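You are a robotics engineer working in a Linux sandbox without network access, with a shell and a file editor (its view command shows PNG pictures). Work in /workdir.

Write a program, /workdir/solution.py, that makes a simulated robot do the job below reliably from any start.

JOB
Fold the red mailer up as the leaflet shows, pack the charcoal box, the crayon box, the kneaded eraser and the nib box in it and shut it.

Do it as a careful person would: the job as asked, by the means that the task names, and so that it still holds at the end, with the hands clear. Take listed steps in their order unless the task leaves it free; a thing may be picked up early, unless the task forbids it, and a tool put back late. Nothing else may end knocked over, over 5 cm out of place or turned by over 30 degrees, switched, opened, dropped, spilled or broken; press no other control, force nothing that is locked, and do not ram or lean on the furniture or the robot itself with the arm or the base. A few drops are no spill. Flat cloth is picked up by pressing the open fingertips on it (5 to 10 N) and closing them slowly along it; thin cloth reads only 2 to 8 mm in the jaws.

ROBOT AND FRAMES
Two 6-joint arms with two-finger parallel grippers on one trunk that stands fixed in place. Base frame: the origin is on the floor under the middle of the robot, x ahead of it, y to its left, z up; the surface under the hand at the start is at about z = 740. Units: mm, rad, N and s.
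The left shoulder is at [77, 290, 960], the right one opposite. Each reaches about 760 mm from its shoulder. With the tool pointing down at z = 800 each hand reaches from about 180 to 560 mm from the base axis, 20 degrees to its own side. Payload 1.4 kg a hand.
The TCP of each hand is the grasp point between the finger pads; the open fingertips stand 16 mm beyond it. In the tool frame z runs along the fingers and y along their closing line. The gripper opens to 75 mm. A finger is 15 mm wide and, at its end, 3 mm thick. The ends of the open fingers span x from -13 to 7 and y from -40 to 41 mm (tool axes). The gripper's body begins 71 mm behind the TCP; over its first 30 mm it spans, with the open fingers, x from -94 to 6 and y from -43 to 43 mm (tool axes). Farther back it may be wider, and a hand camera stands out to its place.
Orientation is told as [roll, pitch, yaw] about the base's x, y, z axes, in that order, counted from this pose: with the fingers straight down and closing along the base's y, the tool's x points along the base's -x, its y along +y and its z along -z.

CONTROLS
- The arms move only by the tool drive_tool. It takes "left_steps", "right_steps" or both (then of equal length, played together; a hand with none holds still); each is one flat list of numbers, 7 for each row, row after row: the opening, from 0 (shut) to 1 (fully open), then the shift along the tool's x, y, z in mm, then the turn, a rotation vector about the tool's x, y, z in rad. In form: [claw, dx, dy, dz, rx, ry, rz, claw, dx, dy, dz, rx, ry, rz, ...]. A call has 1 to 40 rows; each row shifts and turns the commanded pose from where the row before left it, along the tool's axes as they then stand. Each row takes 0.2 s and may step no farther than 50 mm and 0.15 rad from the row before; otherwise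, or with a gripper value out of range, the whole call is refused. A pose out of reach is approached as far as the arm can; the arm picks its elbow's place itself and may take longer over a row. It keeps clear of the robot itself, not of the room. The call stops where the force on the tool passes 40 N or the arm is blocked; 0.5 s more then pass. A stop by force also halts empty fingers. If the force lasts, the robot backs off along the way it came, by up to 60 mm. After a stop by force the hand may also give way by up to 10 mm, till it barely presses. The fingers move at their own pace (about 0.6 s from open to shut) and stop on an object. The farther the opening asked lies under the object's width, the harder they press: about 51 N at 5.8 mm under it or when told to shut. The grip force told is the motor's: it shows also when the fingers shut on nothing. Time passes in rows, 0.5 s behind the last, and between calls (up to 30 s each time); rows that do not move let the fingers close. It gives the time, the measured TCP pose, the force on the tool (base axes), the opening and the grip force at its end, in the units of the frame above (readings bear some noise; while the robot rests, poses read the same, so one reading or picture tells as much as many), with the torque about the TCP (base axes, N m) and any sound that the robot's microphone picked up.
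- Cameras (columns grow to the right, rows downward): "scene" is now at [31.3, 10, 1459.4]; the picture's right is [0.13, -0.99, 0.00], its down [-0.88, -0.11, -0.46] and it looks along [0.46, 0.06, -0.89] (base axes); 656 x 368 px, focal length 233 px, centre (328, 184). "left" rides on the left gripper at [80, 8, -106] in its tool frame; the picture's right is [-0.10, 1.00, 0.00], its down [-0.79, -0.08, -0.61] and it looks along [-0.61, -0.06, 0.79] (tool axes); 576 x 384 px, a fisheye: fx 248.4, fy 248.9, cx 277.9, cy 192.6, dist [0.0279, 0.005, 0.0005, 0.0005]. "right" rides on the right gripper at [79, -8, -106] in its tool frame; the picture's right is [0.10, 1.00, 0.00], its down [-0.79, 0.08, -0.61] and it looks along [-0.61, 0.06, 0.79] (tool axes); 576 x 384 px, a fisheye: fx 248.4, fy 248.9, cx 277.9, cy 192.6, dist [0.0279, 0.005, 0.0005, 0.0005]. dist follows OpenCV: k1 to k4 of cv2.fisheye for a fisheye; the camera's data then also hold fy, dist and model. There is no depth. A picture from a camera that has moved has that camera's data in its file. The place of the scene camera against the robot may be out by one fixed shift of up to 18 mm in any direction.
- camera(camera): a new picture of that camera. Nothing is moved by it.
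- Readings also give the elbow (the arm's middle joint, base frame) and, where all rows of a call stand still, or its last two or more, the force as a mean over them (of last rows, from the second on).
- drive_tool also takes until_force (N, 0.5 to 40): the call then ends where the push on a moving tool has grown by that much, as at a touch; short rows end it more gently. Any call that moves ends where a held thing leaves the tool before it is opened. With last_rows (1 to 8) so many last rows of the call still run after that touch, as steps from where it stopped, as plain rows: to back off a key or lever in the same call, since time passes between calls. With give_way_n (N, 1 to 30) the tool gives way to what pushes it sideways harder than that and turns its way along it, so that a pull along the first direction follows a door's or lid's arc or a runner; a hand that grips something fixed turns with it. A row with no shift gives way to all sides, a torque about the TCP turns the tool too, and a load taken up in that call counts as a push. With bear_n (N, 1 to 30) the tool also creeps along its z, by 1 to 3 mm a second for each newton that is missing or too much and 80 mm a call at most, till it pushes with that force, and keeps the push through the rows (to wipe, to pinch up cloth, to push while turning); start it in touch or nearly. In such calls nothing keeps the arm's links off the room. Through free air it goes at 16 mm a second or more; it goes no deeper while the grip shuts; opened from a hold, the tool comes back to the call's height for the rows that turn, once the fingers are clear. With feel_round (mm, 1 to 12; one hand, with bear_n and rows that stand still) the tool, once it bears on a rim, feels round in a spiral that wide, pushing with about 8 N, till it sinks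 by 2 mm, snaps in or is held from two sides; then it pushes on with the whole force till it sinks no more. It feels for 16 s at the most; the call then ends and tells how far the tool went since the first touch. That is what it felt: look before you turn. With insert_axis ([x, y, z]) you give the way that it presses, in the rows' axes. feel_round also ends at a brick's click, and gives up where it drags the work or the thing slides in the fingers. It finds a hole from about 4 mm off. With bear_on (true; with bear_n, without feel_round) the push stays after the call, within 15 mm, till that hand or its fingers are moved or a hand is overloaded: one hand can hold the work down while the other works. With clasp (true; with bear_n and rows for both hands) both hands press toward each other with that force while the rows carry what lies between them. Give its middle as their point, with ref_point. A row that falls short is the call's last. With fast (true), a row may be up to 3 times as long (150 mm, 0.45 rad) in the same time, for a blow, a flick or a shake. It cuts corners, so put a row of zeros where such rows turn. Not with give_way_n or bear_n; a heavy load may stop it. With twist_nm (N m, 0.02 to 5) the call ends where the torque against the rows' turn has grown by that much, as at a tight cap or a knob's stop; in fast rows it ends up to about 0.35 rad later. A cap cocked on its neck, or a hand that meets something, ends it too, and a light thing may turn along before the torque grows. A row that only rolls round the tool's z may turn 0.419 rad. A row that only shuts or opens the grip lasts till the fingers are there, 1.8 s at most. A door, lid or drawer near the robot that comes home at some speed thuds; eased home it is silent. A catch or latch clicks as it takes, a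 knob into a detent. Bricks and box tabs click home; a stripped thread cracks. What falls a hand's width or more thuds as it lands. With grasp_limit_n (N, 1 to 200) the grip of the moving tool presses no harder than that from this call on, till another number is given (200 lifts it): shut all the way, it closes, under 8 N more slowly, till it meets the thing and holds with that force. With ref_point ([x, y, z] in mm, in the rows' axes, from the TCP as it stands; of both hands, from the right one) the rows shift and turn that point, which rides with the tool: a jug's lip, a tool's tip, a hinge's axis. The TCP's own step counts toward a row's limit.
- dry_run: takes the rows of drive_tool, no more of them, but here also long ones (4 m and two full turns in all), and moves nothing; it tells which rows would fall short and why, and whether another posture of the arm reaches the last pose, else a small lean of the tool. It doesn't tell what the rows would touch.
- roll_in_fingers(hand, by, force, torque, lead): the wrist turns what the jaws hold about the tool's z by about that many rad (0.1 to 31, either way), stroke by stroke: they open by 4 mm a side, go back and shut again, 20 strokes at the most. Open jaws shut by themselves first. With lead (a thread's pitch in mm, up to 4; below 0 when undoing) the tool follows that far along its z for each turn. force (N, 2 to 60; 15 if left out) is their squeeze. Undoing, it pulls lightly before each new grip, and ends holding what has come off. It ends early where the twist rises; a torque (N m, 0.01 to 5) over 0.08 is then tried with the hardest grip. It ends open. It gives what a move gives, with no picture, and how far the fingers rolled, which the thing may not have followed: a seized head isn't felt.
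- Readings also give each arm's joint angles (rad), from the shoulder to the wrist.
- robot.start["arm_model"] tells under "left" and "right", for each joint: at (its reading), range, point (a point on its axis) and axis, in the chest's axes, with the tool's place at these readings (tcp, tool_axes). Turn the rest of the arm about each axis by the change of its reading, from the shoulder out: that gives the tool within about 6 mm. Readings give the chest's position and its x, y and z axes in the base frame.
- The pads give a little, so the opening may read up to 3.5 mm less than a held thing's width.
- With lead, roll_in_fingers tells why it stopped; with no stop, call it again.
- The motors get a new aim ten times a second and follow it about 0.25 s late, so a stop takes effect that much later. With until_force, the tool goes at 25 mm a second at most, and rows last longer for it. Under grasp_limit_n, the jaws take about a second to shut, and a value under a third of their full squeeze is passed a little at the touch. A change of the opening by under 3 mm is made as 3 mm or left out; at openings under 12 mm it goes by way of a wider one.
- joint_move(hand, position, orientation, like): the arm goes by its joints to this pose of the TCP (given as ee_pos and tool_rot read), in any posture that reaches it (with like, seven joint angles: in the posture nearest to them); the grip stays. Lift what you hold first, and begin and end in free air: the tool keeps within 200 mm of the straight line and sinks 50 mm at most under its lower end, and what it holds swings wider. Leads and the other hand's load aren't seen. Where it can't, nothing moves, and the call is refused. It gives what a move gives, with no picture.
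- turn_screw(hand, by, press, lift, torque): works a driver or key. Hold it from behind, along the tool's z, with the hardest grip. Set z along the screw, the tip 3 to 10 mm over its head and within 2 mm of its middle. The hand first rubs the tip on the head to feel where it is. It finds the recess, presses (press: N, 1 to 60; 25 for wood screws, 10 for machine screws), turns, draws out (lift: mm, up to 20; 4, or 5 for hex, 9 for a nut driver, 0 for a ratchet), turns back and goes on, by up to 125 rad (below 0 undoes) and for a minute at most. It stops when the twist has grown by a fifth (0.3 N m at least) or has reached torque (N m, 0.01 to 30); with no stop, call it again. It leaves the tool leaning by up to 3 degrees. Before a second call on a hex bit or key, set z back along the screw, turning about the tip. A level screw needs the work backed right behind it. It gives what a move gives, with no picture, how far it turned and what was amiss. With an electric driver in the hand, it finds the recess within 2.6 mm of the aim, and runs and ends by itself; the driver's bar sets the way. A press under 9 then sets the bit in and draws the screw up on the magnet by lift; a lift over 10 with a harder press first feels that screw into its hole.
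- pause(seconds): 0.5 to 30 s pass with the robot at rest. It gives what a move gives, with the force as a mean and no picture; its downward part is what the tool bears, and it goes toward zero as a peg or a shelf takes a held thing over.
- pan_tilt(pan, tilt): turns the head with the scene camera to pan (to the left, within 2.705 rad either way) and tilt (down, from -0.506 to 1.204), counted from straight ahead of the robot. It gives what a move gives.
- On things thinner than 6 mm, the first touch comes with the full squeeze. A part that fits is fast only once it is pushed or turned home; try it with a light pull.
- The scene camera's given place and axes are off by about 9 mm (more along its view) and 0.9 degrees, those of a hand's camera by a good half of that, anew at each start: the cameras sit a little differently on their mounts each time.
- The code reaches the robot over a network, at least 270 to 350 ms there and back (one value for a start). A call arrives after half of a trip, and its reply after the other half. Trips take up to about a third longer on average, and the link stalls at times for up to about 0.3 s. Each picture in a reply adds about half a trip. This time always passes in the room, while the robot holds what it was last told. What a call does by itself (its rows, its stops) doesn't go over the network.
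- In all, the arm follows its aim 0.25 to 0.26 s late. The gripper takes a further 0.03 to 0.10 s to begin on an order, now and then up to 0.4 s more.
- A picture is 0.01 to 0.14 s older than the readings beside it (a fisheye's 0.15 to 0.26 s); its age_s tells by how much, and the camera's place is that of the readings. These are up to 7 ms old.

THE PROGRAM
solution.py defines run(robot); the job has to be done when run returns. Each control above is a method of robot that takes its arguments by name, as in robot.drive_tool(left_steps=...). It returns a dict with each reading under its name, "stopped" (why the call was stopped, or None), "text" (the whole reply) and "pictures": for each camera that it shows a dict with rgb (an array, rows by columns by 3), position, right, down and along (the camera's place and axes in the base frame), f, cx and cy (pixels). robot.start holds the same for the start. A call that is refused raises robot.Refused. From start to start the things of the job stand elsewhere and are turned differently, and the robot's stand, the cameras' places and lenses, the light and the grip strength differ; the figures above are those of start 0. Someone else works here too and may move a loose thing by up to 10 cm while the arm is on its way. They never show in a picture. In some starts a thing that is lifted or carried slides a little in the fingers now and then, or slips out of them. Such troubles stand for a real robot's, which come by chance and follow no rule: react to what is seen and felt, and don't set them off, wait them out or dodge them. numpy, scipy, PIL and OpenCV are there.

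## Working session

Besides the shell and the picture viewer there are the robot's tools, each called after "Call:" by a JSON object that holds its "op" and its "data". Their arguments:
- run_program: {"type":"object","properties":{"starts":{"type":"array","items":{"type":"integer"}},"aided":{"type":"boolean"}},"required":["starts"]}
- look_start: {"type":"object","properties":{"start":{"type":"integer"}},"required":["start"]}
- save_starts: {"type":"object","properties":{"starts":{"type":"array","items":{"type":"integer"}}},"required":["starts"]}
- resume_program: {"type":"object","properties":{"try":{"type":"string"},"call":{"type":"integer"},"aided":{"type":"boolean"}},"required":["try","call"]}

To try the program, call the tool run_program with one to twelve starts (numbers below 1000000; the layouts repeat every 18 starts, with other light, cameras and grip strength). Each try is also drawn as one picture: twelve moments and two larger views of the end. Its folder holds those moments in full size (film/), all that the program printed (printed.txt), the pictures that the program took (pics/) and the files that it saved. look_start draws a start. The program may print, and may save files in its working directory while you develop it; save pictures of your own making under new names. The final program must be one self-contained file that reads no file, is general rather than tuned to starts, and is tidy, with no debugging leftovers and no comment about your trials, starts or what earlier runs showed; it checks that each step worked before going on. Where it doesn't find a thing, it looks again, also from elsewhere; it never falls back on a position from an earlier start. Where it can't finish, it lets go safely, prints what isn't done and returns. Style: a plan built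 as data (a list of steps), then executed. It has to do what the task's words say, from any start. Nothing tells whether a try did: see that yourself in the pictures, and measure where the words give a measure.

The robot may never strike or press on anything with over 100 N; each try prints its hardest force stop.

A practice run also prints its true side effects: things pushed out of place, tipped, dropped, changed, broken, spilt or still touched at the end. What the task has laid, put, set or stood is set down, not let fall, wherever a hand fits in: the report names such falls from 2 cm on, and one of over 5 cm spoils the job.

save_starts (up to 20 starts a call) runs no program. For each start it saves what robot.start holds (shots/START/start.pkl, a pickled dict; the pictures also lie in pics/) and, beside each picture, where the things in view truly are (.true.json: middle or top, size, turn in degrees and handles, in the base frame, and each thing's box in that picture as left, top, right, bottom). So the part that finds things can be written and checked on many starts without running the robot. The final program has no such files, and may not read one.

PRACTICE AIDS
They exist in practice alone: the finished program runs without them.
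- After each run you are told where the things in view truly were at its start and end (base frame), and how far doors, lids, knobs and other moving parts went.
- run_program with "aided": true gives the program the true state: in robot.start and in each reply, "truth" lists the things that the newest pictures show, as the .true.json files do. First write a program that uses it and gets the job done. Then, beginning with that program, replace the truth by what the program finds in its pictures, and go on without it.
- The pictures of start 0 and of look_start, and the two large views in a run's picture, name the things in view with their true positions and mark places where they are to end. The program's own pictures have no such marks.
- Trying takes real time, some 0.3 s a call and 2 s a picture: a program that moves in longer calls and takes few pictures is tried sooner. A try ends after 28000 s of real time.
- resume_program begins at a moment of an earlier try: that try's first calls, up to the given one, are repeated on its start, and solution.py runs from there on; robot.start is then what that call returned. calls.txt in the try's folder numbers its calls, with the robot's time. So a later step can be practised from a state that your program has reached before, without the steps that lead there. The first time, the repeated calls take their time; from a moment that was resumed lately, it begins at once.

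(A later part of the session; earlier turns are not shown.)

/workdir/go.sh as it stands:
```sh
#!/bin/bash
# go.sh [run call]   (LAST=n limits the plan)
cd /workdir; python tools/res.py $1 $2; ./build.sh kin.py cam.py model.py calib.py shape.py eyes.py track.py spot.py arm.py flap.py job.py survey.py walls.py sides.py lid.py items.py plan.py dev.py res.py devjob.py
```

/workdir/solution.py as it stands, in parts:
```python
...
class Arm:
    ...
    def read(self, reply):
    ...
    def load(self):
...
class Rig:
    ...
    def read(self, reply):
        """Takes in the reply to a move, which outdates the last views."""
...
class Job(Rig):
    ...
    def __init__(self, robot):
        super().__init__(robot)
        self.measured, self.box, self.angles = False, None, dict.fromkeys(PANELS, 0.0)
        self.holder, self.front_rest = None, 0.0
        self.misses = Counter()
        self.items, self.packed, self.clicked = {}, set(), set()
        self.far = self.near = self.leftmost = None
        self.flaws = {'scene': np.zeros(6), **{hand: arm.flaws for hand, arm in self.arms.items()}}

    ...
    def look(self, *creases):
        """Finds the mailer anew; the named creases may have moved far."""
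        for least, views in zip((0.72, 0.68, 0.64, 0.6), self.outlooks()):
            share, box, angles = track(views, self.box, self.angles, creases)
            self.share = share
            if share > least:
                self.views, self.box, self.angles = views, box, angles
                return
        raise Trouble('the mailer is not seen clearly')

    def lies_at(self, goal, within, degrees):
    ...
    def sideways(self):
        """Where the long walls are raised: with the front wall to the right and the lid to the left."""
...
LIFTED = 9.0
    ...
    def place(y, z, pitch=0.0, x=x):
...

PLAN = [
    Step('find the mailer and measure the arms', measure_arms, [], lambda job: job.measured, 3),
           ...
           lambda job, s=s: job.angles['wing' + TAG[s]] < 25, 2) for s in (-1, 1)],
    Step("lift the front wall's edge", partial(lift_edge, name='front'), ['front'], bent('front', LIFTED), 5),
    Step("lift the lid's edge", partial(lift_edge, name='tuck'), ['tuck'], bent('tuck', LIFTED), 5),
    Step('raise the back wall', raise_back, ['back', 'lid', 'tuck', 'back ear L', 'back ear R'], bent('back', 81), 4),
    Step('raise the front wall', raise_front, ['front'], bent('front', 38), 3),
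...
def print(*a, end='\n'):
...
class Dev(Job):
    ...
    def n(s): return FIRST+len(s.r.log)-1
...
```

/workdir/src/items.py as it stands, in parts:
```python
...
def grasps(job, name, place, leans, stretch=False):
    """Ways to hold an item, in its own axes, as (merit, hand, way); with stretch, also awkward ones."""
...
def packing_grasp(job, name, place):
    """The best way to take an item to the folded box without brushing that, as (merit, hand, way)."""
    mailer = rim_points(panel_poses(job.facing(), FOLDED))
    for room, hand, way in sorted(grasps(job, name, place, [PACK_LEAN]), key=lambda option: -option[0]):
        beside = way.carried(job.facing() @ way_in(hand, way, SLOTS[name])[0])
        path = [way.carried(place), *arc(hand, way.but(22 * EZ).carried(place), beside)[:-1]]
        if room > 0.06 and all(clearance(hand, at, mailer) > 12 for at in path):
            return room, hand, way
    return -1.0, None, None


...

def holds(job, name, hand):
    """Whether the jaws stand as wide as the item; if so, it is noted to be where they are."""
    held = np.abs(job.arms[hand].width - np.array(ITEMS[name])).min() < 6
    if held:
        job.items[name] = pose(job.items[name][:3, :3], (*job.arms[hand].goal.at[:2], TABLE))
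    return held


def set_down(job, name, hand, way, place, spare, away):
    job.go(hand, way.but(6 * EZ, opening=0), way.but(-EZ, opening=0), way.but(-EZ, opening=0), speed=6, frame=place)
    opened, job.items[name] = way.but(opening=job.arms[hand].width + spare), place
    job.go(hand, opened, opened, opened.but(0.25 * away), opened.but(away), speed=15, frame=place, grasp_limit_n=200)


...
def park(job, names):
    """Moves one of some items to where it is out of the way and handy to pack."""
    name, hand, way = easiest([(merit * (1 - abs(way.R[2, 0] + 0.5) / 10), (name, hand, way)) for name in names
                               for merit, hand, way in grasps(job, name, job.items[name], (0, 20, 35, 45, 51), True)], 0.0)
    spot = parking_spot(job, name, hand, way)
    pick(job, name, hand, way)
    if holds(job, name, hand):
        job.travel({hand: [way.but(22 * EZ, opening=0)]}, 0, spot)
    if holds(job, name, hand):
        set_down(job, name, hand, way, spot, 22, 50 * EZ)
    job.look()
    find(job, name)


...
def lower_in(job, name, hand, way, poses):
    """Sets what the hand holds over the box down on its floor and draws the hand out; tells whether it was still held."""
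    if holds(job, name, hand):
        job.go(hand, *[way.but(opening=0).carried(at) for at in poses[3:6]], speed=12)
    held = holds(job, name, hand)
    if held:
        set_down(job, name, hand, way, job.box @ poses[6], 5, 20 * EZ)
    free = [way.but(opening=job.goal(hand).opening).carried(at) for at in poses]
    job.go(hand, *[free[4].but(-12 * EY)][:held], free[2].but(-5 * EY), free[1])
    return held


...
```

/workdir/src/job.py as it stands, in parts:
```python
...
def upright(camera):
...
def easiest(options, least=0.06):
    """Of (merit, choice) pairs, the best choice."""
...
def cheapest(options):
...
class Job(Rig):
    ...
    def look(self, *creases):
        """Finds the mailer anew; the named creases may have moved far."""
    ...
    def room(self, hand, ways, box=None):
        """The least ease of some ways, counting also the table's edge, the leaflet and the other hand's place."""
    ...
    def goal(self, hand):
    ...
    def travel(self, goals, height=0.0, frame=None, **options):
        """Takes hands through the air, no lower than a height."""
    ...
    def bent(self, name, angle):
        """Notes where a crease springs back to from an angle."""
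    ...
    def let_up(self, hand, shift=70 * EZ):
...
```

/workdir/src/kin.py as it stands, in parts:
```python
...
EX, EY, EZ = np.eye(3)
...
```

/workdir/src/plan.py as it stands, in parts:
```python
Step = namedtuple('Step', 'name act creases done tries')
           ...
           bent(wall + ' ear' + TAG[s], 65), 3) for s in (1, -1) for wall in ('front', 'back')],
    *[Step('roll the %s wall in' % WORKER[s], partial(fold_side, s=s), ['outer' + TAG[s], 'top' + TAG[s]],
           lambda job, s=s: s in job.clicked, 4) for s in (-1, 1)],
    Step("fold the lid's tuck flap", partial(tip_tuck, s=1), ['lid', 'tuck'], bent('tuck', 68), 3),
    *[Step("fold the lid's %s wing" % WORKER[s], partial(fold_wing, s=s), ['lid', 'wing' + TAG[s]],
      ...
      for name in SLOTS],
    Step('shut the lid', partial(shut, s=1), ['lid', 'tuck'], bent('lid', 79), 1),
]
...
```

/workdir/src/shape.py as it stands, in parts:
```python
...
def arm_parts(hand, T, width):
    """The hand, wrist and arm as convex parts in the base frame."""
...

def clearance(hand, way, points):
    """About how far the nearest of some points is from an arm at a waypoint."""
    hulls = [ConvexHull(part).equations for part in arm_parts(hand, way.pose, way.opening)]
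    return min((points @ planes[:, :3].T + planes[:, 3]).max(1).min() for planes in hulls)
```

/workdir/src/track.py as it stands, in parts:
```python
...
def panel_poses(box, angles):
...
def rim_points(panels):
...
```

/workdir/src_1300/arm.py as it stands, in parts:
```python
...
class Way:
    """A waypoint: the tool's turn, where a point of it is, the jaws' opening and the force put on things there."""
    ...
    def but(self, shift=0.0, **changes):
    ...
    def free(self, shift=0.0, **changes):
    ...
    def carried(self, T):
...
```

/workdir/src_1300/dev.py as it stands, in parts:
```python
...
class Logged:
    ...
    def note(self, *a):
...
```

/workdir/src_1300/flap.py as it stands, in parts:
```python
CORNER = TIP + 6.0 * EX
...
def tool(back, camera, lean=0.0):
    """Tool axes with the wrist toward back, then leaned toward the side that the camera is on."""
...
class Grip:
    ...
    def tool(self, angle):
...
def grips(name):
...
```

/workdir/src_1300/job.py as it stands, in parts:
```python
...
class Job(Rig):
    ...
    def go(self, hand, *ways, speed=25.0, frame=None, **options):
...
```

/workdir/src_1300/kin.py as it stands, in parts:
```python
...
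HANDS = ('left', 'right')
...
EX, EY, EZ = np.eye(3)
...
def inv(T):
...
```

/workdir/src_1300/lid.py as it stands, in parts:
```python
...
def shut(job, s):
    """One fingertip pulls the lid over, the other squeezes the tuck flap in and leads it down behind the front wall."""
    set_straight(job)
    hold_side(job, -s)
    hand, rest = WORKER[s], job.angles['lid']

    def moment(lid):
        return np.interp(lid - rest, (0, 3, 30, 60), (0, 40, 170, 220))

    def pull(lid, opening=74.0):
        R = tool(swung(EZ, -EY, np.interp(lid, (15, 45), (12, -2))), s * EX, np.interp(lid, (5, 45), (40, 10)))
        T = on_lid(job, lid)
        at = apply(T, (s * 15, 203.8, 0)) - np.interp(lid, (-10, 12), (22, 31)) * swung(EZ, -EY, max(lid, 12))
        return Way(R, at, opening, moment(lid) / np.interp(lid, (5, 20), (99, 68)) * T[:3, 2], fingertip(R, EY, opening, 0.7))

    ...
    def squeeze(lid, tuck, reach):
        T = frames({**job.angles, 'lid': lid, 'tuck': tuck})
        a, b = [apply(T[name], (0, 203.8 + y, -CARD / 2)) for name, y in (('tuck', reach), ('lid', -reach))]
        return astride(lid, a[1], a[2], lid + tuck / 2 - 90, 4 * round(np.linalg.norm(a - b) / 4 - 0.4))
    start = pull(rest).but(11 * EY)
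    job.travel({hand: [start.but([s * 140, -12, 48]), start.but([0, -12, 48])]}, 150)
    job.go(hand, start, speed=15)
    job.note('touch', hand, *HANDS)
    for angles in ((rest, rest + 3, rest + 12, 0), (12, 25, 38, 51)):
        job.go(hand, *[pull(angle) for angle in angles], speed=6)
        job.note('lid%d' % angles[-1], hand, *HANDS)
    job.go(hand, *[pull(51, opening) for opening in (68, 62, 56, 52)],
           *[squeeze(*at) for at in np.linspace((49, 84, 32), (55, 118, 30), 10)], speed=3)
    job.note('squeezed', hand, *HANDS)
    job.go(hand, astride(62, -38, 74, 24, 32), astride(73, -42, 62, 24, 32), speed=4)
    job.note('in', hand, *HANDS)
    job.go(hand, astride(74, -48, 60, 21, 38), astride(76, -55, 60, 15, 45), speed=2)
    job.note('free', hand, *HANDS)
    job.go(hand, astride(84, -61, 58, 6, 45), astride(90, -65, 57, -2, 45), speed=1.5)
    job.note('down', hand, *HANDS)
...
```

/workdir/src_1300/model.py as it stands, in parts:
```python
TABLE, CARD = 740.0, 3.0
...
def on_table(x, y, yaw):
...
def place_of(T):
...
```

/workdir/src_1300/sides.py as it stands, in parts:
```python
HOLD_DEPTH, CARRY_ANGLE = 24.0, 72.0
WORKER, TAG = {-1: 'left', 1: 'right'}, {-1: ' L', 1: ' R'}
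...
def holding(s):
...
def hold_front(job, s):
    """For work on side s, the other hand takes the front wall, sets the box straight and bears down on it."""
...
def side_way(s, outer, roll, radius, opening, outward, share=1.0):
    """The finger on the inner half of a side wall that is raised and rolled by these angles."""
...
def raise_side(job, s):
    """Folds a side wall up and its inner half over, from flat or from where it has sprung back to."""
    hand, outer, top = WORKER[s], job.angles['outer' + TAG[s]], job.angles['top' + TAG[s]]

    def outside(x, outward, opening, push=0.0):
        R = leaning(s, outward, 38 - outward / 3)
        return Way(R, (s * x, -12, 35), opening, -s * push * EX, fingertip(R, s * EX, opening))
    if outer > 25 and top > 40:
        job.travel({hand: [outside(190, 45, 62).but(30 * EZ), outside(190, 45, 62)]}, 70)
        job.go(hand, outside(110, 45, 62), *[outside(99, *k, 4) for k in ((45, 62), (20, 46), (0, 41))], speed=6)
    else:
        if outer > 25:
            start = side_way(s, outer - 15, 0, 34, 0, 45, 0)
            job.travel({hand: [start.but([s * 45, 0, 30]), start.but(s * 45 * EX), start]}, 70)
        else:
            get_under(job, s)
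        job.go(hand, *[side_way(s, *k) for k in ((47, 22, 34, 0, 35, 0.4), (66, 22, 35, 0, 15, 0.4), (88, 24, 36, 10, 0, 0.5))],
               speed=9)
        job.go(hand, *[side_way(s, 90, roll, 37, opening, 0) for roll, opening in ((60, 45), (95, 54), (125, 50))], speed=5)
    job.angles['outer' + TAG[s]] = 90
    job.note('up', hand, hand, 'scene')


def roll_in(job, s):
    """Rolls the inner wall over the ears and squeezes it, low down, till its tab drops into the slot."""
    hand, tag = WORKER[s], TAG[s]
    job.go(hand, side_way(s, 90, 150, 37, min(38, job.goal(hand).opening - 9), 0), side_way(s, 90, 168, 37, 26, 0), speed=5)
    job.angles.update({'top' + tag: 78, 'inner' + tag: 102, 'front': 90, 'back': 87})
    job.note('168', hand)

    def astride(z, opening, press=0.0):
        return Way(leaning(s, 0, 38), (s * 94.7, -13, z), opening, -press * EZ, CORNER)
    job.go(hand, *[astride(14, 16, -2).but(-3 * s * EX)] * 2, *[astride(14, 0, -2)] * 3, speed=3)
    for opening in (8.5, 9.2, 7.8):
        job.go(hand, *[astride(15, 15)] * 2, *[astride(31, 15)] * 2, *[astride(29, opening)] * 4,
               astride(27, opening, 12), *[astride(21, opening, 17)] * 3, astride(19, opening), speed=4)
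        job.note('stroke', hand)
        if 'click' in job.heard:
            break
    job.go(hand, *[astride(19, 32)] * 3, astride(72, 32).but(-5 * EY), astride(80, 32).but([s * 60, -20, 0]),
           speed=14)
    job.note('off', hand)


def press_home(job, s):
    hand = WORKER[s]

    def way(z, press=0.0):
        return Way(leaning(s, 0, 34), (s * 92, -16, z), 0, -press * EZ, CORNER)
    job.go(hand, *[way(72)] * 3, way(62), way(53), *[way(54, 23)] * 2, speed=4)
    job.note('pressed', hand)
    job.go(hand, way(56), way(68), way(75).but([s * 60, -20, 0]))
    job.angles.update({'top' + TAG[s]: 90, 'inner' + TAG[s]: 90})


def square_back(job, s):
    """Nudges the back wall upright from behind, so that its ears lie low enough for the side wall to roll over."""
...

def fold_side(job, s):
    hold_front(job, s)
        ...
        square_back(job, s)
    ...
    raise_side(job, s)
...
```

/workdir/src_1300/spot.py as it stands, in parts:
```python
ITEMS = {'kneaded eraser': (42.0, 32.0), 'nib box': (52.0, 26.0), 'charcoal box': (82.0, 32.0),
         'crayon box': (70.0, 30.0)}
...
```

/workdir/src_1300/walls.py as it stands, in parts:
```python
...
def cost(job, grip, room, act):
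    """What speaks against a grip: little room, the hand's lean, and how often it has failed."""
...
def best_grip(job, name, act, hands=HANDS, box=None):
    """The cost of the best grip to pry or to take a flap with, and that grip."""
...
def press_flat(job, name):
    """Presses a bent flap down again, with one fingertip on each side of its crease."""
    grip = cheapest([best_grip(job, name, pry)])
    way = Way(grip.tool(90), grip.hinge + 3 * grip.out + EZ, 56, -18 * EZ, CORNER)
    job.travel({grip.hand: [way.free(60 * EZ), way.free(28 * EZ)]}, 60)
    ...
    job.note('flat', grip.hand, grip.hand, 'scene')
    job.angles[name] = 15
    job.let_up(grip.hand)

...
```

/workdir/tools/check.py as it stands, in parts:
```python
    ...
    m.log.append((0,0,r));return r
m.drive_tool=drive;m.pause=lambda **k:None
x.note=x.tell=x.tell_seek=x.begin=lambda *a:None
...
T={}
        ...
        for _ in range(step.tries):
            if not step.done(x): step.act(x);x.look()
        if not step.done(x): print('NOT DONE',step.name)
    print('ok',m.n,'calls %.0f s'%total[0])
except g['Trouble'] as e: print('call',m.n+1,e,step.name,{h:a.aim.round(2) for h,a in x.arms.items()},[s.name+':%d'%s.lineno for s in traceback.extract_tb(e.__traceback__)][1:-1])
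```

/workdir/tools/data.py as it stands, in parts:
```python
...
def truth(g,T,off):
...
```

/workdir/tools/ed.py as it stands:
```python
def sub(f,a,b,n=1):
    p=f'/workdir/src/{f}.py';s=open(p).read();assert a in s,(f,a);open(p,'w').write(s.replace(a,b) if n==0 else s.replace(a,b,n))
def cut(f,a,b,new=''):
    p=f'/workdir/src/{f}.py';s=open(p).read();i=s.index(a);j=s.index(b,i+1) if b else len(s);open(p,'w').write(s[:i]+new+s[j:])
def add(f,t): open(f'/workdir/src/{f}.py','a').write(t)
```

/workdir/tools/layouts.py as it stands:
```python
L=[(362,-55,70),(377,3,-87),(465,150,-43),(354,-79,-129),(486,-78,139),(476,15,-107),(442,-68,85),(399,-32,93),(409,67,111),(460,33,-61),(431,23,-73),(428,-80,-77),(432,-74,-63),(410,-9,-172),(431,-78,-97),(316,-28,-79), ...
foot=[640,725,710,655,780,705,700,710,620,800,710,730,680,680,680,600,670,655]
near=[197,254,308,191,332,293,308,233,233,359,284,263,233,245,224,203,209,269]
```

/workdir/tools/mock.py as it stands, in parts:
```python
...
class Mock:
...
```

```bash
cd /workdir && python - <<'E'
import sys;sys.path.insert(0,'tools')
from ed import *
cut('items','def holds(','def set_down(','''def holds(job, name, hand, way):
    """Notes an item as being where a hand has taken it; tells whether the jaws still stand as wide as it is."""
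    job.items[name] = on_table(*place_of(job.arms[hand].goal.pose @ inv(way.pose)))
    return np.abs(job.arms[hand].width - np.array(ITEMS[name])).min() < 6


''')
sub('items','holds(job, name, hand):','holds(job, name, hand, way):',0)
sub('items','held = holds(job, name, hand)','held = holds(job, name, hand, way)')
cut('items','    free = [way.but(opening=job.goal','    return held','''    job.go(hand, *[way.but(opening=job.goal(hand).opening).carried(at).but(-5 * EY) for at in poses[2:0:-1]])
''')
cut('items','    name, hand, way = easiest([(merit * (1','    spot = parking_spot','''    mailer = rim_points(panel_poses(job.box, job.angles))
    name, hand, way = easiest([(merit * (1 - abs(way.R[2, 0] + 0.5) / 10), (name, hand, way)) for name in names
                               for merit, hand, way in grasps(job, name, job.items[name], (0, 20, 35, 45, 51), True)
                               if merit > 0 and clears(hand, way.carried(job.items[name]), mailer, 4)], 0.0)
''')
sub('items','all(clearance(hand, at, mailer) > 12 for at in path)','all(clears(hand, at, mailer, 12) for at in path)')
cut('shape','def clearance(',None,'''def clears(hand, way, points, margin):
    """Whether an arm at a waypoint keeps off those of some points that stand above the table."""
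    points = points[points[:, 2] > TABLE + 12]
    for part in arm_parts(hand, way.pose, way.opening):
        near = points[((points > part.min(0) - margin) & (points < part.max(0) + margin)).all(1)]
        if len(near):
            planes = ConvexHull(part).equations
            if (near @ planes[:, :3].T + planes[:, 3]).max(1).min() < margin:
                return False
    return True
''')
# sides
sub('sides',"    if outer > 25 and top > 40:","    if outer > 25 and job.misses[roll_in, s]:")
sub('sides',"hand, outer, top = WORKER[s], job.angles['outer' + TAG[s]], job.angles['top' + TAG[s]]","hand, outer = WORKER[s], job.angles['outer' + TAG[s]]")
sub('sides',"""    hand, tag = WORKER[s], TAG[s]
    job.go(hand, side_way(s, 90, 150""","""    hand, tag = WORKER[s], TAG[s]
    job.misses[roll_in, s] += 1
    job.go(hand, side_way(s, 90, 150""")
sub('sides',"    job.go(hand, *[way(72)] * 3, way(62), way(53)","    job.travel({hand: [way(80)]}, 80)\n    job.go(hand, way(72), way(62), way(53)")
cut('sides','def fold_side(',None,'''def fold_side(job):
    """Rolls a side wall in; one whose wing is bent comes second, when the back wall is held upright."""
    s = min({-1, 1} - job.clicked, key=lambda s: (max(job.angles['wing' + TAG[s]], 7), s))
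    outer, top = 'outer' + TAG[s], 'top' + TAG[s]
    hold_front(job, s)
    job.go(WORKER[-s], holding(s).way(90, HOLD_DEPTH, press=12, torque=100))
    if job.angles['back'] < 87 and not job.clicked:
        square_back(job, s)
        job.look('back')
    raise_side(job, s)
    job.heard = ''
    roll_in(job, s)
    if 'click' not in job.heard:
        job.look(outer, top)
    if job.angles[outer] > 78:
        press_home(job, s)
        job.look(outer, top)
    if 'click' in job.heard and job.angles[outer] > 78:
        job.clicked.add(s)
        job.angles.update({name + TAG[s]: 90.0 for name in ('outer', 'top', 'inner', 'front ear', 'back ear')})
        job.front_rest = 88
''')
cut('plan',"    *[Step('roll the %s wall in'","    Step(\"fold the lid's tuck","""    *[Step('roll the %s side wall in' % nth, fold_side, ['outer L', 'top L', 'outer R', 'top R'],
           lambda job, count=count: len(job.clicked) >= count, 4) for count, nth in ((1, 'first'), (2, 'second'))],
""")
# shut retry
sub('lid',"hand, rest = WORKER[s], job.angles['lid']\n\n    def moment","hand, rest = WORKER[s], min(job.angles['lid'], 46)\n\n    def moment")
cut('lid',"    for angles in ((rest, rest + 3","    job.go(hand, *[pull(51, opening)","""    job.go(hand, *[pull(angle) for angle in (rest, *np.linspace(rest + 3, 51, 7))], speed=6)
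    job.note('lid51', hand, *HANDS)
""")
sub('plan',"bent('lid', 79), 1)","bent('lid', 79), 3)")
E
sed -n '/^def shut/,/squeezed/p' src/lid.py | tail -12; grep -n "shut the lid" -A16 runs/087_start3/out.txt | cut -c1-170
```

```text
        T = frames({**job.angles, 'lid': lid, 'tuck': tuck})
        a, b = [apply(T[name], (0, 203.8 + y, -CARD / 2)) for name, y in (('tuck', reach), ('lid', -reach))]
        return astride(lid, a[1], a[2], lid + tuck / 2 - 90, 4 * round(np.linalg.norm(a - b) / 4 - 0.4))
    start = pull(rest).but(11 * EY)
    job.travel({hand: [start.but([s * 140, -12, 48]), start.but([0, -12, 48])]}, 150)
    job.go(hand, start, speed=15)
    job.note('touch', hand, *HANDS)
    job.go(hand, *[pull(angle) for angle in (rest, *np.linspace(rest + 3, 51, 7))], speed=6)
    job.note('lid51', hand, *HANDS)
    job.go(hand, *[pull(51, opening) for opening in (68, 62, 56, 52)],
           *[squeeze(*at) for at in np.linspace((49, 84, 32), (55, 118, 30), 10)], speed=3)
    job.note('squeezed', hand, *HANDS)
114:== 446 shut the lid t=1167
115- 448 hold l off [-1  0  1] F [  0   0 -18] w 0.0 | true [ 0 -3  0]  
116- 451 touch r off [ 1 -1 -1] F [ 0 -1  1] w 74.1 | true [ 0 -3  0]  
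117- 454 lid0 r off [-1 -2  2] F [ 0 -1  0] w 74.3 | true [ 0 -3  0]  {'lid': -4}
118- 457 lid51 r off [ 1 -4 -3] F [ 0 -2 -1] w 74.3 | true [ 0 -3  0]  {'lid': 48}
119- 460 squeezed r off [  2 -14  -8] F [ 0  1 -2] w 31.7 | true [ 2 -8 -3]  {'lid': 59, 'tuck': 122}
120- 463 in r off [  2 -12  -3] F [ 0  2 -4] w 32.0 | true [ 2 -8 -3]  {'lid': 74, 'tuck': 117}
121- 466 free r off [ 2 -5 -2] F [ 0  0 -2] w 45.3 | true [ 2 -8 -3]  {'tuck': 102}
122- 469 down r off [2 2 1] F [ 0 -1 -2] w 45.3 | true [ 2 -8 -3]  {'lid': 86, 'tuck': 93}
123- 472 press r off [ 1  2 -3] F [ 0  0 -9] w 45.3 | true [ 2 -8 -3]  {'lid': 91, 'tuck': 88}
124- 475 press r off [ 1  2 -4] F [  0   0 -19] w 45.3 | true [ 2 -8 -3]  
125- 483 look q 0.89 moved [ 3 -6 -4] {'front': 88, 'back': 92, 'lid': 92, 'tuck': 81} ERR tuck -7 | true [-2 -2  1]  
126-DONE
127-cpu 129
```

```bash
cd /workdir && python - <<'E'
import sys;sys.path.insert(0,'tools')
from ed import *
sub('job',"self.views, self.box, self.angles = views, box, angles","self.views, self.box, self.angles = views, box, {**angles, **self.latched}")
sub('job',"self.items, self.packed, self.clicked = {}, set(), set()","self.items, self.packed, self.clicked, self.latched = {}, set(), set(), {}")
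sub('sides',"""        job.angles.update({name + TAG[s]: 90.0 for name in ('outer', 'top', 'inner', 'front ear', 'back ear')})
""","""        job.latched.update({name + TAG[s]: 90.0 for name in ('outer', 'top', 'inner', 'front ear', 'back ear')})
        job.angles.update(job.latched)
""")
sub('plan','''PLAN = [''','''def in_place(act):
    """The act, except that a flat blank that has been pushed off its place is first slid back."""
    return lambda job: (act if job.angles['back'] > 10 or job.lies_at(job.sideways(), 45, 18) else slide_round)(job)


PLAN = [''')
sub('plan',"partial(lift_edge, name='front'), ['front'], bent('front', LIFTED), 5)","in_place(partial(lift_edge, name='front')), ['front'], bent('front', LIFTED), 8)")
sub('plan',"partial(lift_edge, name='tuck'), ['tuck'], bent('tuck', LIFTED), 5)","in_place(partial(lift_edge, name='tuck')), ['tuck'], bent('tuck', LIFTED), 8)")
sub('plan',"raise_back, ['back', 'lid', 'tuck', 'back ear L', 'back ear R'], bent('back', 81), 4)","in_place(raise_back), ['back', 'lid', 'tuck', 'back ear L', 'back ear R'], bent('back', 81), 6)")
s=open('tools/check.py').read()
s=s.replace("m.drive_tool=drive;m.pause=lambda **k:None","m.drive_tool=drive;m.pause=lambda **k:None;x.settle=lambda h:None;g['is_inside']=lambda *a:True")
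s=s.replace("if not step.done(x): step.act(x);x.look()","""if not step.done(x):
                import time;t=time.time();was=dict(x.items);step.act(x);x.look()
                if os.environ.get('V'): print('>',step.name,'%.0fs'%(time.time()-t),[(n[:4],*g['place_of'](was[n])[:2].round().astype(int).tolist(),*g['place_of'](p)[:2].round().astype(int).tolist()) for n,p in x.items.items() if p is not was[n]],{k:round(v) for k,v in x.angles.items() if v} if 'slide' in step.name else '')""")
open('tools/check.py','w').write(s)
E
./go.sh; cat > /tmp/p.py <<'E'
import sys;sys.path.insert(0,'/workdir/tools')
from view import *
import time
os.chdir('/tmp');g={};exec(compile(open('/workdir/solution.py').read(),'/workdir/solution.py','exec'),g);g['print']=lambda *a,**k:None
from layouts import L,foot,near
from data import truth
for ST in eval(sys.argv[1]):
    m=Mock(g,ST);x=g['Job'](m);T={}
    for f in glob.glob(f'/workdir/shots/{ST}/pics/*true.json'):
        t=json.load(open(f));T.update(truth(g,t if isinstance(t,list) else t['things'],np.eye(4))['things'])
    x.items={n:T[n] for n in g['ITEMS'] if n in T};x.box=g['on_table'](*L[ST][:2],np.radians(L[ST][2]));x.far=foot[ST];x.near=near[ST]
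    x.leftmost=max(345.0, *[place[1, 3] for place in x.items.values()])
    g['pick']=lambda job,name,hand,way:o.append((name[:4],hand[0],*g['place_of'](job.items[name])[:2].round().astype(int).tolist()));g['find']=lambda *a:None;g['holds']=lambda *a:True
    def sd(job,name,hand,way,spot,*a): job.items[name]=spot;o.append(tuple(spot[:2,3].round().astype(int).tolist()))
    g['set_down']=sd;x.travel=x.look=lambda *a:None
    t=time.time();o=[]
    try:
        for _ in range(8):
            if g['misplaced'](x): g['make_room'](x)
    except g['Trouble'] as e: o.append(('TROUBLE',g['misplaced'](x)))
    print(ST,len(x.items),'%.0fs'%(time.time()-t),*o,'| stay',[(n[:4],*g['place_of'](p)[:2].round().astype(int).tolist()) for n,p in x.items.items() if p is T[n]])
E
(python /tmp/p.py "range(0,9)" > /tmp/p0 2>&1 &  python /tmp/p.py "range(9,18)" > /tmp/p1 2>&1; wait; cat /tmp/p0 /tmp/p1)
```

```text
0 4 5s ('cray', 'r', 448, -322) (457, -340) ('nib ', 'r', 585, -184) (577, -260) ('knea', 'l', 336, 211) (377, 300) ('char', 'l', 250, 348) (477, 320) | stay []
1 4 4s ('knea', 'l', 378, 283) (394, 300) ('cray', 'r', 357, -305) (374, -380) ('nib ', 'r', 585, -254) (554, -300) | stay [('char', 542, 316)]
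2 4 3s ('nib ', 'r', 432, -204) (548, -320) ('cray', 'r', 671, -55) (588, -400) | stay [('knea', 395, 415), ('char', 525, 444)]
3 4 2s ('cray', 'r', 348, -361) (371, -380) ('knea', 'l', 543, 112) (531, 220) | stay [('nib ', 482, -359), ('char', 334, 308)]
4 4 3s ('char', 'l', 588, 147) (592, 220) ('knea', 'l', 657, 52) (572, 300) | stay [('nib ', 548, -340), ('cray', 408, -434)]
5 4 5s ('knea', 'l', 482, 292) (473, 300) ('nib ', 'r', 541, -182) (593, -280) ('cray', 'r', 429, -323) (433, -380) | stay [('char', 467, 413)]
6 4 1s ('knea', 'l', 582, 108) (588, 320) | stay [('nib ', 353, -383), ('char', 572, 246), ('cray', 498, -438)]
7 4 3s ('char', 'l', 335, 263) (353, 320) ('cray', 'r', 424, -293) (433, -380) | stay [('knea', 520, 243), ('nib ', 326, -426)]
8 4 1s ('cray', 'r', 407, -269) (413, -380) | stay [('knea', 481, 293), ('nib ', 485, -312), ('char', 368, 353)]
9 4 3s ('char', 'l', 580, 281) (579, 280) ('cray', 'r', 564, -234) (619, -320) ('knea', 'l', 702, 268) (499, 340) | stay [('nib ', 554, -408)]
10 4 2s ('nib ', 'r', 496, -296) (484, -360) ('knea', 'l', 739, 170) (624, 240) | stay [('char', 423, 330), ('cray', 578, -330)]
11 4 7s ('knea', 'l', 397, 182) (403, 300) ('char', 'l', 513, 135) (543, 220) ('cray', 'r', 339, -297) (363, -380) ('nib ', 'r', 619, -235) (603, -280) | stay []
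12 4 6s ('knea', 'l', 439, 132) (513, 220) ('nib ', 'r', 327, -313) (353, -380) ('char', 'l', 323, 251) (353, 320) ('cray', 'r', 408, -296) (453, -380) | stay []
13 4 4s ('nib ', 'r', 453, -325) (465, -360) ('knea', 'l', 362, 239) (385, 300) ('cray', 'r', 605, -222) (605, -280) | stay [('char', 511, 220)]
14 4 5s ('char', 'l', 469, 217) (504, 280) ('cray', 'r', 454, -370) (444, -380) ('knea', 'l', 350, 185) (384, 300) ('nib ', 'r', 304, -336) (344, -380) | stay []
15 4 3s ('nib ', 'r', 508, -176) (503, -280) ('char', 'l', 475, 261) (483, 260) ('cray', 'r', 289, -315) (363, -380) | stay [('knea', 485, 355)]
16 4 5s ('char', 'l', 449, 250) (449, 300) ('nib ', 'r', 347, -343) (349, -380) ('cray', 'r', 503, -308) (529, -320) ('knea', 'l', 566, 144) (529, 220) | stay []
17 4 2s ('nib ', 'r', 500, -186) (589, -260) ('cray', 'l', 377, -90) (389, 340) | stay [('knea', 452, 421), ('char', 605, 360)]
```

```bash
cd /workdir && (V=1 python tools/check.py 15 > /tmp/c15 2>&1 & V=1 python tools/check.py 0 > /tmp/c0 2>&1; wait; grep -v "^[0-9]" /tmp/c15 | cut -c1-150 | grep -v " 0s \[\] $"; grep -v "^[0-9]" /tmp/c0 | cut -c1-150| grep -v " [01]s \[\] $"; grep -c "^[0-9]" /tmp/c15; grep -i "pack\|bring\|lower" /tmp/c0 | grep "^[0-9]" | cut -c1-170)
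```

```text
> make room 2s [('nib ', 508, -176, 503, -280)] 
> make room 2s [('char', 475, 261, 483, 260)] 
> make room 1s [('cray', 289, -315, 363, -380)] 
> slide the mailer round 23s [] {'wing L': 14}
> slide the mailer round 21s [] {'wing L': 33}
> slide the mailer round 11s [] {'tuck': 14, 'wing L': 33}
> slide the mailer round 8s [] {'tuck': 33, 'wing L': 33}
call 51 it lies out of reach press the left wing flat {'left': array([-0.  ,  0.22,  1.82,  1.09,  1.57, -0.  ]), 'right': array([0.  , 0.22, 1.82, 1.
> make room 2s [('cray', 448, -322, 457, -340)] 
> make room 2s [('nib ', 585, -184, 577, -260)] 
> make room 2s [('knea', 336, 211, 377, 300)] 
> make room 2s [('char', 250, 348, 477, 320)] 
> slide the mailer round 18s [] {'front ear L': 14}
> slide the mailer round 16s [] {'front ear L': 33}
> raise the back wall 2s [] 
> roll the first side wall in 2s [] 
> roll the second side wall in 2s [] 
> fold the lid's left wing 2s [] 
> pack the kneaded eraser 1s [('knea', 377, 300, 419, 60)] 
> pack the nib box 1s [('nib ', 577, -260, 419, -63)] 
> pack the charcoal box 1s [('char', 477, 320, 419, 17)] 
> pack the crayon box 1s [('cray', 457, -340, 419, -25)] 
> shut the lid 2s [] 
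ok 254 calls 831 s
1
203 card left row 6/7 9 body front ['pack', 'bring_in']
204 card left row 3/5 4 body front ['pack', 'bring_in']
204 LID left row 3/5 12 body wing L ['pack', 'bring_in']
205 card left row 0/5 4 body front ['pack', 'bring_in']
205 LID left row 0/5 13 body wing L ['pack', 'bring_in']
214 card right row 6/7 9 body front ['pack', 'bring_in']
215 card right row 3/5 3 body front ['pack', 'bring_in']
215 LID right row 3/5 11 body wing R ['pack', 'bring_in']
216 card right row 0/4 4 body front ['pack', 'bring_in']
216 LID right row 0/4 11 body wing R ['pack', 'bring_in']
225 card left row 6/7 14 f-3 front ['pack', 'bring_in']
226 card left row 3/5 8 body front ['pack', 'bring_in']
227 card left row 0/5 8 body front ['pack', 'bring_in']
236 card right row 6/7 13 f+3 front ['pack', 'bring_in']
237 card right row 3/5 7 body front ['pack', 'bring_in']
238 card right row 0/4 8 body front ['pack', 'bring_in']
```

```bash
cd /workdir && python - <<'E'
import sys;sys.path.insert(0,'tools')
from ed import *
cut('walls',"    grip = cheapest([best_grip(job, name, pry)])\n    way = Way(grip.tool(90)","    job.angles[name] = 15","""    ways = [(g, Way(g.tool(90), g.hinge + 3 * g.out + EZ, 56, -18 * EZ, CORNER)) for g in grips(name)]
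    hand, way = cheapest((cost(job, g, job.room(g.hand, [way, way.free(60 * EZ)]), press_flat), (g.hand, way)) for g, way in ways)
    job.travel({hand: [way.free(60 * EZ), way.free(28 * EZ)]}, 60)
    job.go(hand, way.free(-3 * EZ), *[way] * 15, speed=4)
    job.note('flat', hand, hand, 'scene')
""")
sub('walls',"    job.let_up(grip.hand)","    job.let_up(hand)")
E
./go.sh; V=1 python tools/check.py 15 > /tmp/c15 2>&1; grep -v "^[0-9]" /tmp/c15 | cut -c1-150 | grep -v " [01]s \[\] $";  grep "^[0-9]" /tmp/c15 | grep -i "slide\|flat\|park" | cut -c1-170
```

```text
> make room 2s [('nib ', 508, -176, 503, -280)] 
> make room 2s [('char', 475, 261, 483, 260)] 
> make room 1s [('cray', 289, -315, 363, -380)] 
> slide the mailer round 24s [] {'wing L': 14}
> slide the mailer round 21s [] {'wing L': 33}
> slide the mailer round 11s [] {'tuck': 14, 'wing L': 33}
> slide the mailer round 8s [] {'tuck': 33, 'wing L': 33}
> raise the back wall 2s [] 
> roll the first side wall in 3s [] 
> roll the second side wall in 2s [] 
> fold the lid's tuck flap 2s [] 
> fold the lid's left wing 2s [] 
> pack the kneaded eraser 1s [('knea', 485, 355, 409, 60)] 
> pack the nib box 1s [('nib ', 503, -280, 409, -63)] 
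> pack the charcoal box 1s [('char', 483, 260, 409, 17)] 
> pack the crayon box 1s [('cray', 363, -380, 409, -25)] 
> shut the lid 2s [] 
ok 280 calls 912 s
```

Call:
{"op": "run_program", "data": {"starts": [0,1,2,5,6,7,10,11,12,14,15,17], "aided": true}}

```text
start 0: the program ran to its end; ended at 1394 s after 583 calls; force stops 0; side effects: none; picture: runs/092_start0/film.png
truly, at the start (base frame, mm): red mailer middle [362.0, -55.0, 741.0], turned 70.0 degrees; charcoal box middle [250.0, 348.0, 748.0], turned -70.0 degrees; red mailer inside top [358.0, -53.0, 743.0], turned 70.0 degrees; crayon box middle [448.0, -322.0, 748.0], turned 61.0 degrees; kneaded eraser middle [336.0, 211.0, 748.0], turned 171.0 degrees; nib box middle [585.0, -184.0, 748.0], turned 41.0 degrees; red mailer left outer wall middle [319.0, -172.0, 741.0], turned to -0.0 degrees (shut 90.0, open 0.0); red mailer left wall top middle [308.0, -200.0, 741.0], turned to 0.0 degrees (shut 90.0, open 0.0); red mailer left back ear middle [249.0, -138.0, 741.0], turned to 0.0 degrees (shut 90.0, open 0.0); red mailer left inner wall middle [298.0, -227.0, 741.0], turned to 0.0 degrees (shut 90.0, open 0.0); red mailer right back ear middle [330.0, 82.0, 741.0], turned to 0.0 degrees (shut 90.0, open 0.0); red mailer right lid wing middle [253.0, 99.0, 741.0], turned to 0.0 degrees (shut 90.0, open 0.0); red mailer left front ear middle [393.0, -191.0, 741.0], turned to -0.0 degrees (shut 90.0, open 0.0); red mailer left lid wing middle [180.0, -101.0, 741.0], turned to 0.0 degrees (shut 90.0, open 0.0); red mailer back wall middle [288.0, -28.0, 741.0], turned to -0.0 degrees (shut 90.0, open 0.0); red mailer right wall top middle [415.0, 91.0, 741.0], turned to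 -0.0 degrees (shut 90.0, open 0.0)
truly, at the end (base frame, mm): red mailer right wall top middle [395.0, -98.0, 794.0], turned to 94.2 degrees (shut 90.0, open 0.0); red mailer right outer wall middle [395.0, -102.0, 768.0], turned to 89.5 degrees (shut 90.0, open 0.0); red mailer left wall top middle [408.0, 92.0, 794.0], turned to 94.0 degrees (shut 90.0, open 0.0); red mailer right inner wall middle [395.0, -95.0, 768.0], turned to 85.0 degrees (shut 90.0, open 0.0); red mailer right lid wing middle [396.0, -90.0, 773.0], turned to 90.3 degrees (shut 90.0, open 0.0); red mailer left outer wall middle [409.0, 95.0, 768.0], turned to 89.5 degrees (shut 90.0, open 0.0); red mailer left inner wall middle [408.0, 88.0, 768.0], turned to 85.2 degrees (shut 90.0, open 0.0); red mailer left lid wing middle [408.0, 82.0, 773.0], turned to 95.2 degrees (shut 90.0, open 0.0); red mailer lid middle [402.0, -3.0, 792.0], turned to 91.3 degrees (shut 90.0, open 0.0); red mailer front wall middle [350.0, 0.0, 768.0], turned to 89.2 degrees (shut 90.0, open 0.0); red mailer back wall middle [453.0, -7.0, 768.0], turned to 91.3 degrees (shut 90.0, open 0.0); straight arm middle [439.0, -621.0, 747.0], turned -84.0 degrees; bent leg middle [309.0, -683.0, 751.0], turned -95.0 degrees
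truly, parts that move: red mailer left outer wall turns from 90 (shut) to 0 (open) degrees: -0 at the start, -0 to 90.5 on the way, 89.5 at the end; red mailer left wall top turns from 90 (shut) to 0 (open) degrees: 0 at the start, 0 to 94 on the way, 94 at the end; red mailer left back ear turns from 90 (shut) to 0 (open) degrees: 0 at the start, -30.3 to 139.2 on the way, 89.4 at the end; red mailer left inner wall turns from 90 (shut) to 0 (open) degrees: 0 at the start, 0 to 110.6 on the way, 85.2 at the end; red mailer right back ear turns from 90 (shut) to 0 (open) degrees: 0 at the start, -30.3 to 140.1 on the way, 89.4 at the end; red mailer right lid wing turns from 90 (shut) to 0 (open) degrees: 0 at the start, 0 to 154.8 on the way, 90.3 at the end; red mailer left front ear turns from 90 (shut) to 0 (open) degrees: -0 at the start, -0 to 150.1 on the way, 89.4 at the end; red mailer left lid wing turns from 90 (shut) to 0 (open) degrees: 0 at the start, 0 to 162.6 on the way, 95.2 at the end

start 1: the program ran to its end; ended at 1442 s after 565 calls; force stops 1, the hardest at 40 N; side effects: none; picture: runs/092_start1/film.png
truly, at the start (base frame, mm): red mailer middle [377.0, 3.0, 741.0], turned -87.0 degrees; charcoal box middle [542.0, 316.0, 748.0], turned -117.0 degrees; red mailer inside top [381.0, 3.0, 743.0], turned -87.0 degrees; crayon box middle [357.0, -305.0, 748.0], turned -44.0 degrees; kneaded eraser middle [378.0, 283.0, 748.0], turned 107.0 degrees; nib box middle [585.0, -254.0, 748.0], turned 97.0 degrees; red mailer right front ear middle [306.0, -118.0, 741.0], turned to -0.0 degrees (shut 90.0, open 0.0); red mailer left front ear middle [295.0, 117.0, 741.0], turned to -0.0 degrees (shut 90.0, open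 0.0); red mailer left wall top middle [370.0, 158.0, 741.0], turned to -0.0 degrees (shut 90.0, open 0.0); red mailer left inner wall middle [368.0, 187.0, 741.0], turned to 0.0 degrees (shut 90.0, open 0.0); red mailer left outer wall middle [371.0, 128.0, 741.0], turned to -0.0 degrees (shut 90.0, open 0.0); red mailer right outer wall middle [383.0, -122.0, 741.0], turned to -0.0 degrees (shut 90.0, open 0.0); red mailer right wall top middle [384.0, -152.0, 741.0], turned to -0.0 degrees (shut 90.0, open 0.0); red mailer right inner wall middle [386.0, -180.0, 741.0], turned to 0.0 degrees (shut 90.0, open 0.0); red mailer front wall middle [299.0, -1.0, 741.0], turned to 0.0 degrees (shut 90.0, open 0.0); red mailer left back ear middle [448.0, 124.0, 741.0], turned to 0.0 degrees (shut 90.0, open 0.0)
truly, at the end (base frame, mm): red mailer right wall top middle [398.0, -103.0, 794.0], turned to 93.9 degrees (shut 90.0, open 0.0); red mailer left wall top middle [409.0, 87.0, 794.0], turned to 94.8 degrees (shut 90.0, open 0.0); red mailer right outer wall middle [397.0, -106.0, 768.0], turned to 89.5 degrees (shut 90.0, open 0.0); red mailer right inner wall middle [398.0, -99.0, 768.0], turned to 85.3 degrees (shut 90.0, open 0.0); red mailer right lid wing middle [399.0, -95.0, 773.0], turned to 88.8 degrees (shut 90.0, open 0.0); red mailer left outer wall middle [409.0, 90.0, 768.0], turned to 89.5 degrees (shut 90.0, open 0.0); red mailer left inner wall middle [408.0, 83.0, 768.0], turned to 84.4 degrees (shut 90.0, open 0.0); red mailer left lid wing middle [409.0, 77.0, 773.0], turned to 94.5 degrees (shut 90.0, open 0.0); red mailer lid middle [404.0, -8.0, 792.0], turned to 91.3 degrees (shut 90.0, open 0.0); red mailer front wall middle [351.0,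 -5.0, 768.0], turned to 89.3 degrees (shut 90.0, open 0.0); red mailer tuck flap middle [354.0, -5.0, 767.0], turned to 88.2 degrees (shut 90.0, open 0.0); red mailer back wall middle [454.0, -11.0, 768.0], turned to 91.2 degrees (shut 90.0, open 0.0); straight arm middle [489.0, -621.0, 747.0], turned -84.0 degrees; bent leg middle [359.0, -683.0, 751.0], turned -95.0 degrees
truly, parts that move: red mailer right front ear turns from 90 (shut) to 0 (open) degrees: -0 at the start, -0 to 150.2 on the way, 89.4 at the end; red mailer left front ear turns from 90 (shut) to 0 (open) degrees: -0 at the start, -0 to 149.7 on the way, 89.4 at the end; red mailer left wall top turns from 90 (shut) to 0 (open) degrees: -0 at the start, -0 to 95.2 on the way, 94.8 at the end; red mailer left inner wall turns from 90 (shut) to 0 (open) degrees: 0 at the start, 0 to 111.6 on the way, 84.4 at the end; red mailer left outer wall turns from 90 (shut) to 0 (open) degrees: -0 at the start, -0 to 90.5 on the way, 89.5 at the end; red mailer right outer wall turns from 90 (shut) to 0 (open) degrees: -0 at the start, -0.2 to 90.5 on the way, 89.5 at the end; red mailer right wall top turns from 90 (shut) to 0 (open) degrees: -0 at the start, -0 to 94.4 on the way, 93.9 at the end; red mailer right inner wall turns from 90 (shut) to 0 (open) degrees: 0 at the start, 0 to 110.8 on the way, 85.3 at the end

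start 2: the program ran to its end; ended at 1317 s after 517 calls; force stops 0; side effects: none; picture: runs/092_start2/film.png
truly, at the start (base frame, mm): red mailer middle [465.0, 150.0, 741.0], turned -43.0 degrees; charcoal box middle [525.0, 444.0, 748.0], turned 3.0 degrees; red mailer inside top [468.0, 153.0, 743.0], turned -43.0 degrees; crayon box middle [671.0, -55.0, 748.0], turned 101.0 degrees; kneaded eraser middle [395.0, 415.0, 748.0], turned -29.0 degrees; nib box middle [432.0, -204.0, 748.0], turned -159.0 degrees; red mailer left wall top middle [352.0, 255.0, 741.0], turned to -0.0 degrees (shut 90.0, open 0.0); red mailer left inner wall middle [330.0, 275.0, 741.0], turned to -0.0 degrees (shut 90.0, open 0.0); red mailer left outer wall middle [373.0, 235.0, 741.0], turned to -0.0 degrees (shut 90.0, open 0.0); red mailer left front ear middle [327.0, 174.0, 741.0], turned to -0.0 degrees (shut 90.0, open 0.0); red mailer left back ear middle [431.0, 286.0, 741.0], turned to 0.0 degrees (shut 90.0, open 0.0); red mailer front wall middle [412.0, 93.0, 741.0], turned to 0.0 degrees (shut 90.0, open 0.0); red mailer left lid wing middle [493.0, 335.0, 741.0], turned to 0.0 degrees (shut 90.0, open 0.0); red mailer back wall middle [518.0, 207.0, 741.0], turned to -0.0 degrees (shut 90.0, open 0.0); red mailer right front ear middle [498.0, 14.0, 741.0], turned to -0.0 degrees (shut 90.0, open 0.0); red mailer lid middle [570.0, 262.0, 741.0], turned to -0.0 degrees (shut 90.0, open 0.0)
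truly, at the end (base frame, mm): red mailer right wall top middle [406.0, -106.0, 794.0], turned to 93.9 degrees (shut 90.0, open 0.0); red mailer left wall top middle [416.0, 84.0, 794.0], turned to 94.9 degrees (shut 90.0, open 0.0); red mailer right outer wall middle [405.0, -109.0, 768.0], turned to 89.5 degrees (shut 90.0, open 0.0); red mailer right inner wall middle [406.0, -102.0, 768.0], turned to 85.3 degrees (shut 90.0, open 0.0); red mailer right lid wing middle [407.0, -98.0, 773.0], turned to 88.8 degrees (shut 90.0, open 0.0); red mailer left outer wall middle [416.0, 88.0, 768.0], turned to 89.5 degrees (shut 90.0, open 0.0); red mailer left inner wall middle [416.0, 80.0, 768.0], turned to 84.3 degrees (shut 90.0, open 0.0); red mailer left lid wing middle [416.0, 74.0, 773.0], turned to 95.1 degrees (shut 90.0, open 0.0); red mailer lid middle [411.0, -11.0, 792.0], turned to 91.3 degrees (shut 90.0, open 0.0); bent leg middle [409.0, -583.0, 751.0], turned -95.0 degrees; red mailer front wall middle [359.0, -8.0, 768.0], turned to 89.2 degrees (shut 90.0, open 0.0); red mailer tuck flap middle [362.0, -8.0, 767.0], turned to 88.2 degrees (shut 90.0, open 0.0); straight arm middle [539.0, -521.0, 747.0], turned -84.0 degrees; red mailer back wall middle [462.0, -14.0, 768.0], turned to 91.2 degrees (shut 90.0, open 0.0)
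truly, parts that move: red mailer left wall top turns from 90 (shut) to 0 (open) degrees: -0 at the start, -0 to 94.9 on the way, 94.9 at the end; red mailer left inner wall turns from 90 (shut) to 0 (open) degrees: -0 at the start, -0 to 111.1 on the way, 84.3 at the end; red mailer left outer wall turns from 90 (shut) to 0 (open) degrees: -0 at the start, -0 to 90.5 on the way, 89.5 at the end; red mailer left front ear turns from 90 (shut) to 0 (open) degrees: -0 at the start, -0 to 149.2 on the way, 89.4 at the end; red mailer left back ear turns from 90 (shut) to 0 (open) degrees: 0 at the start, -26.2 to 140.2 on the way, 89.4 at the end; red mailer front wall turns from 90 (shut) to 0 (open) degrees: 0 at the start, 0 to 94.6 on the way, 89.2 at the end; red mailer left lid wing turns from 90 (shut) to 0 (open) degrees: 0 at the start, 0 to 162.6 on the way, 95.1 at the end; red mailer back wall turns from 90 (shut) to 0 (open) degrees: -0 at the start, -0.1 to 145.6 on the way, 91.2 at the end

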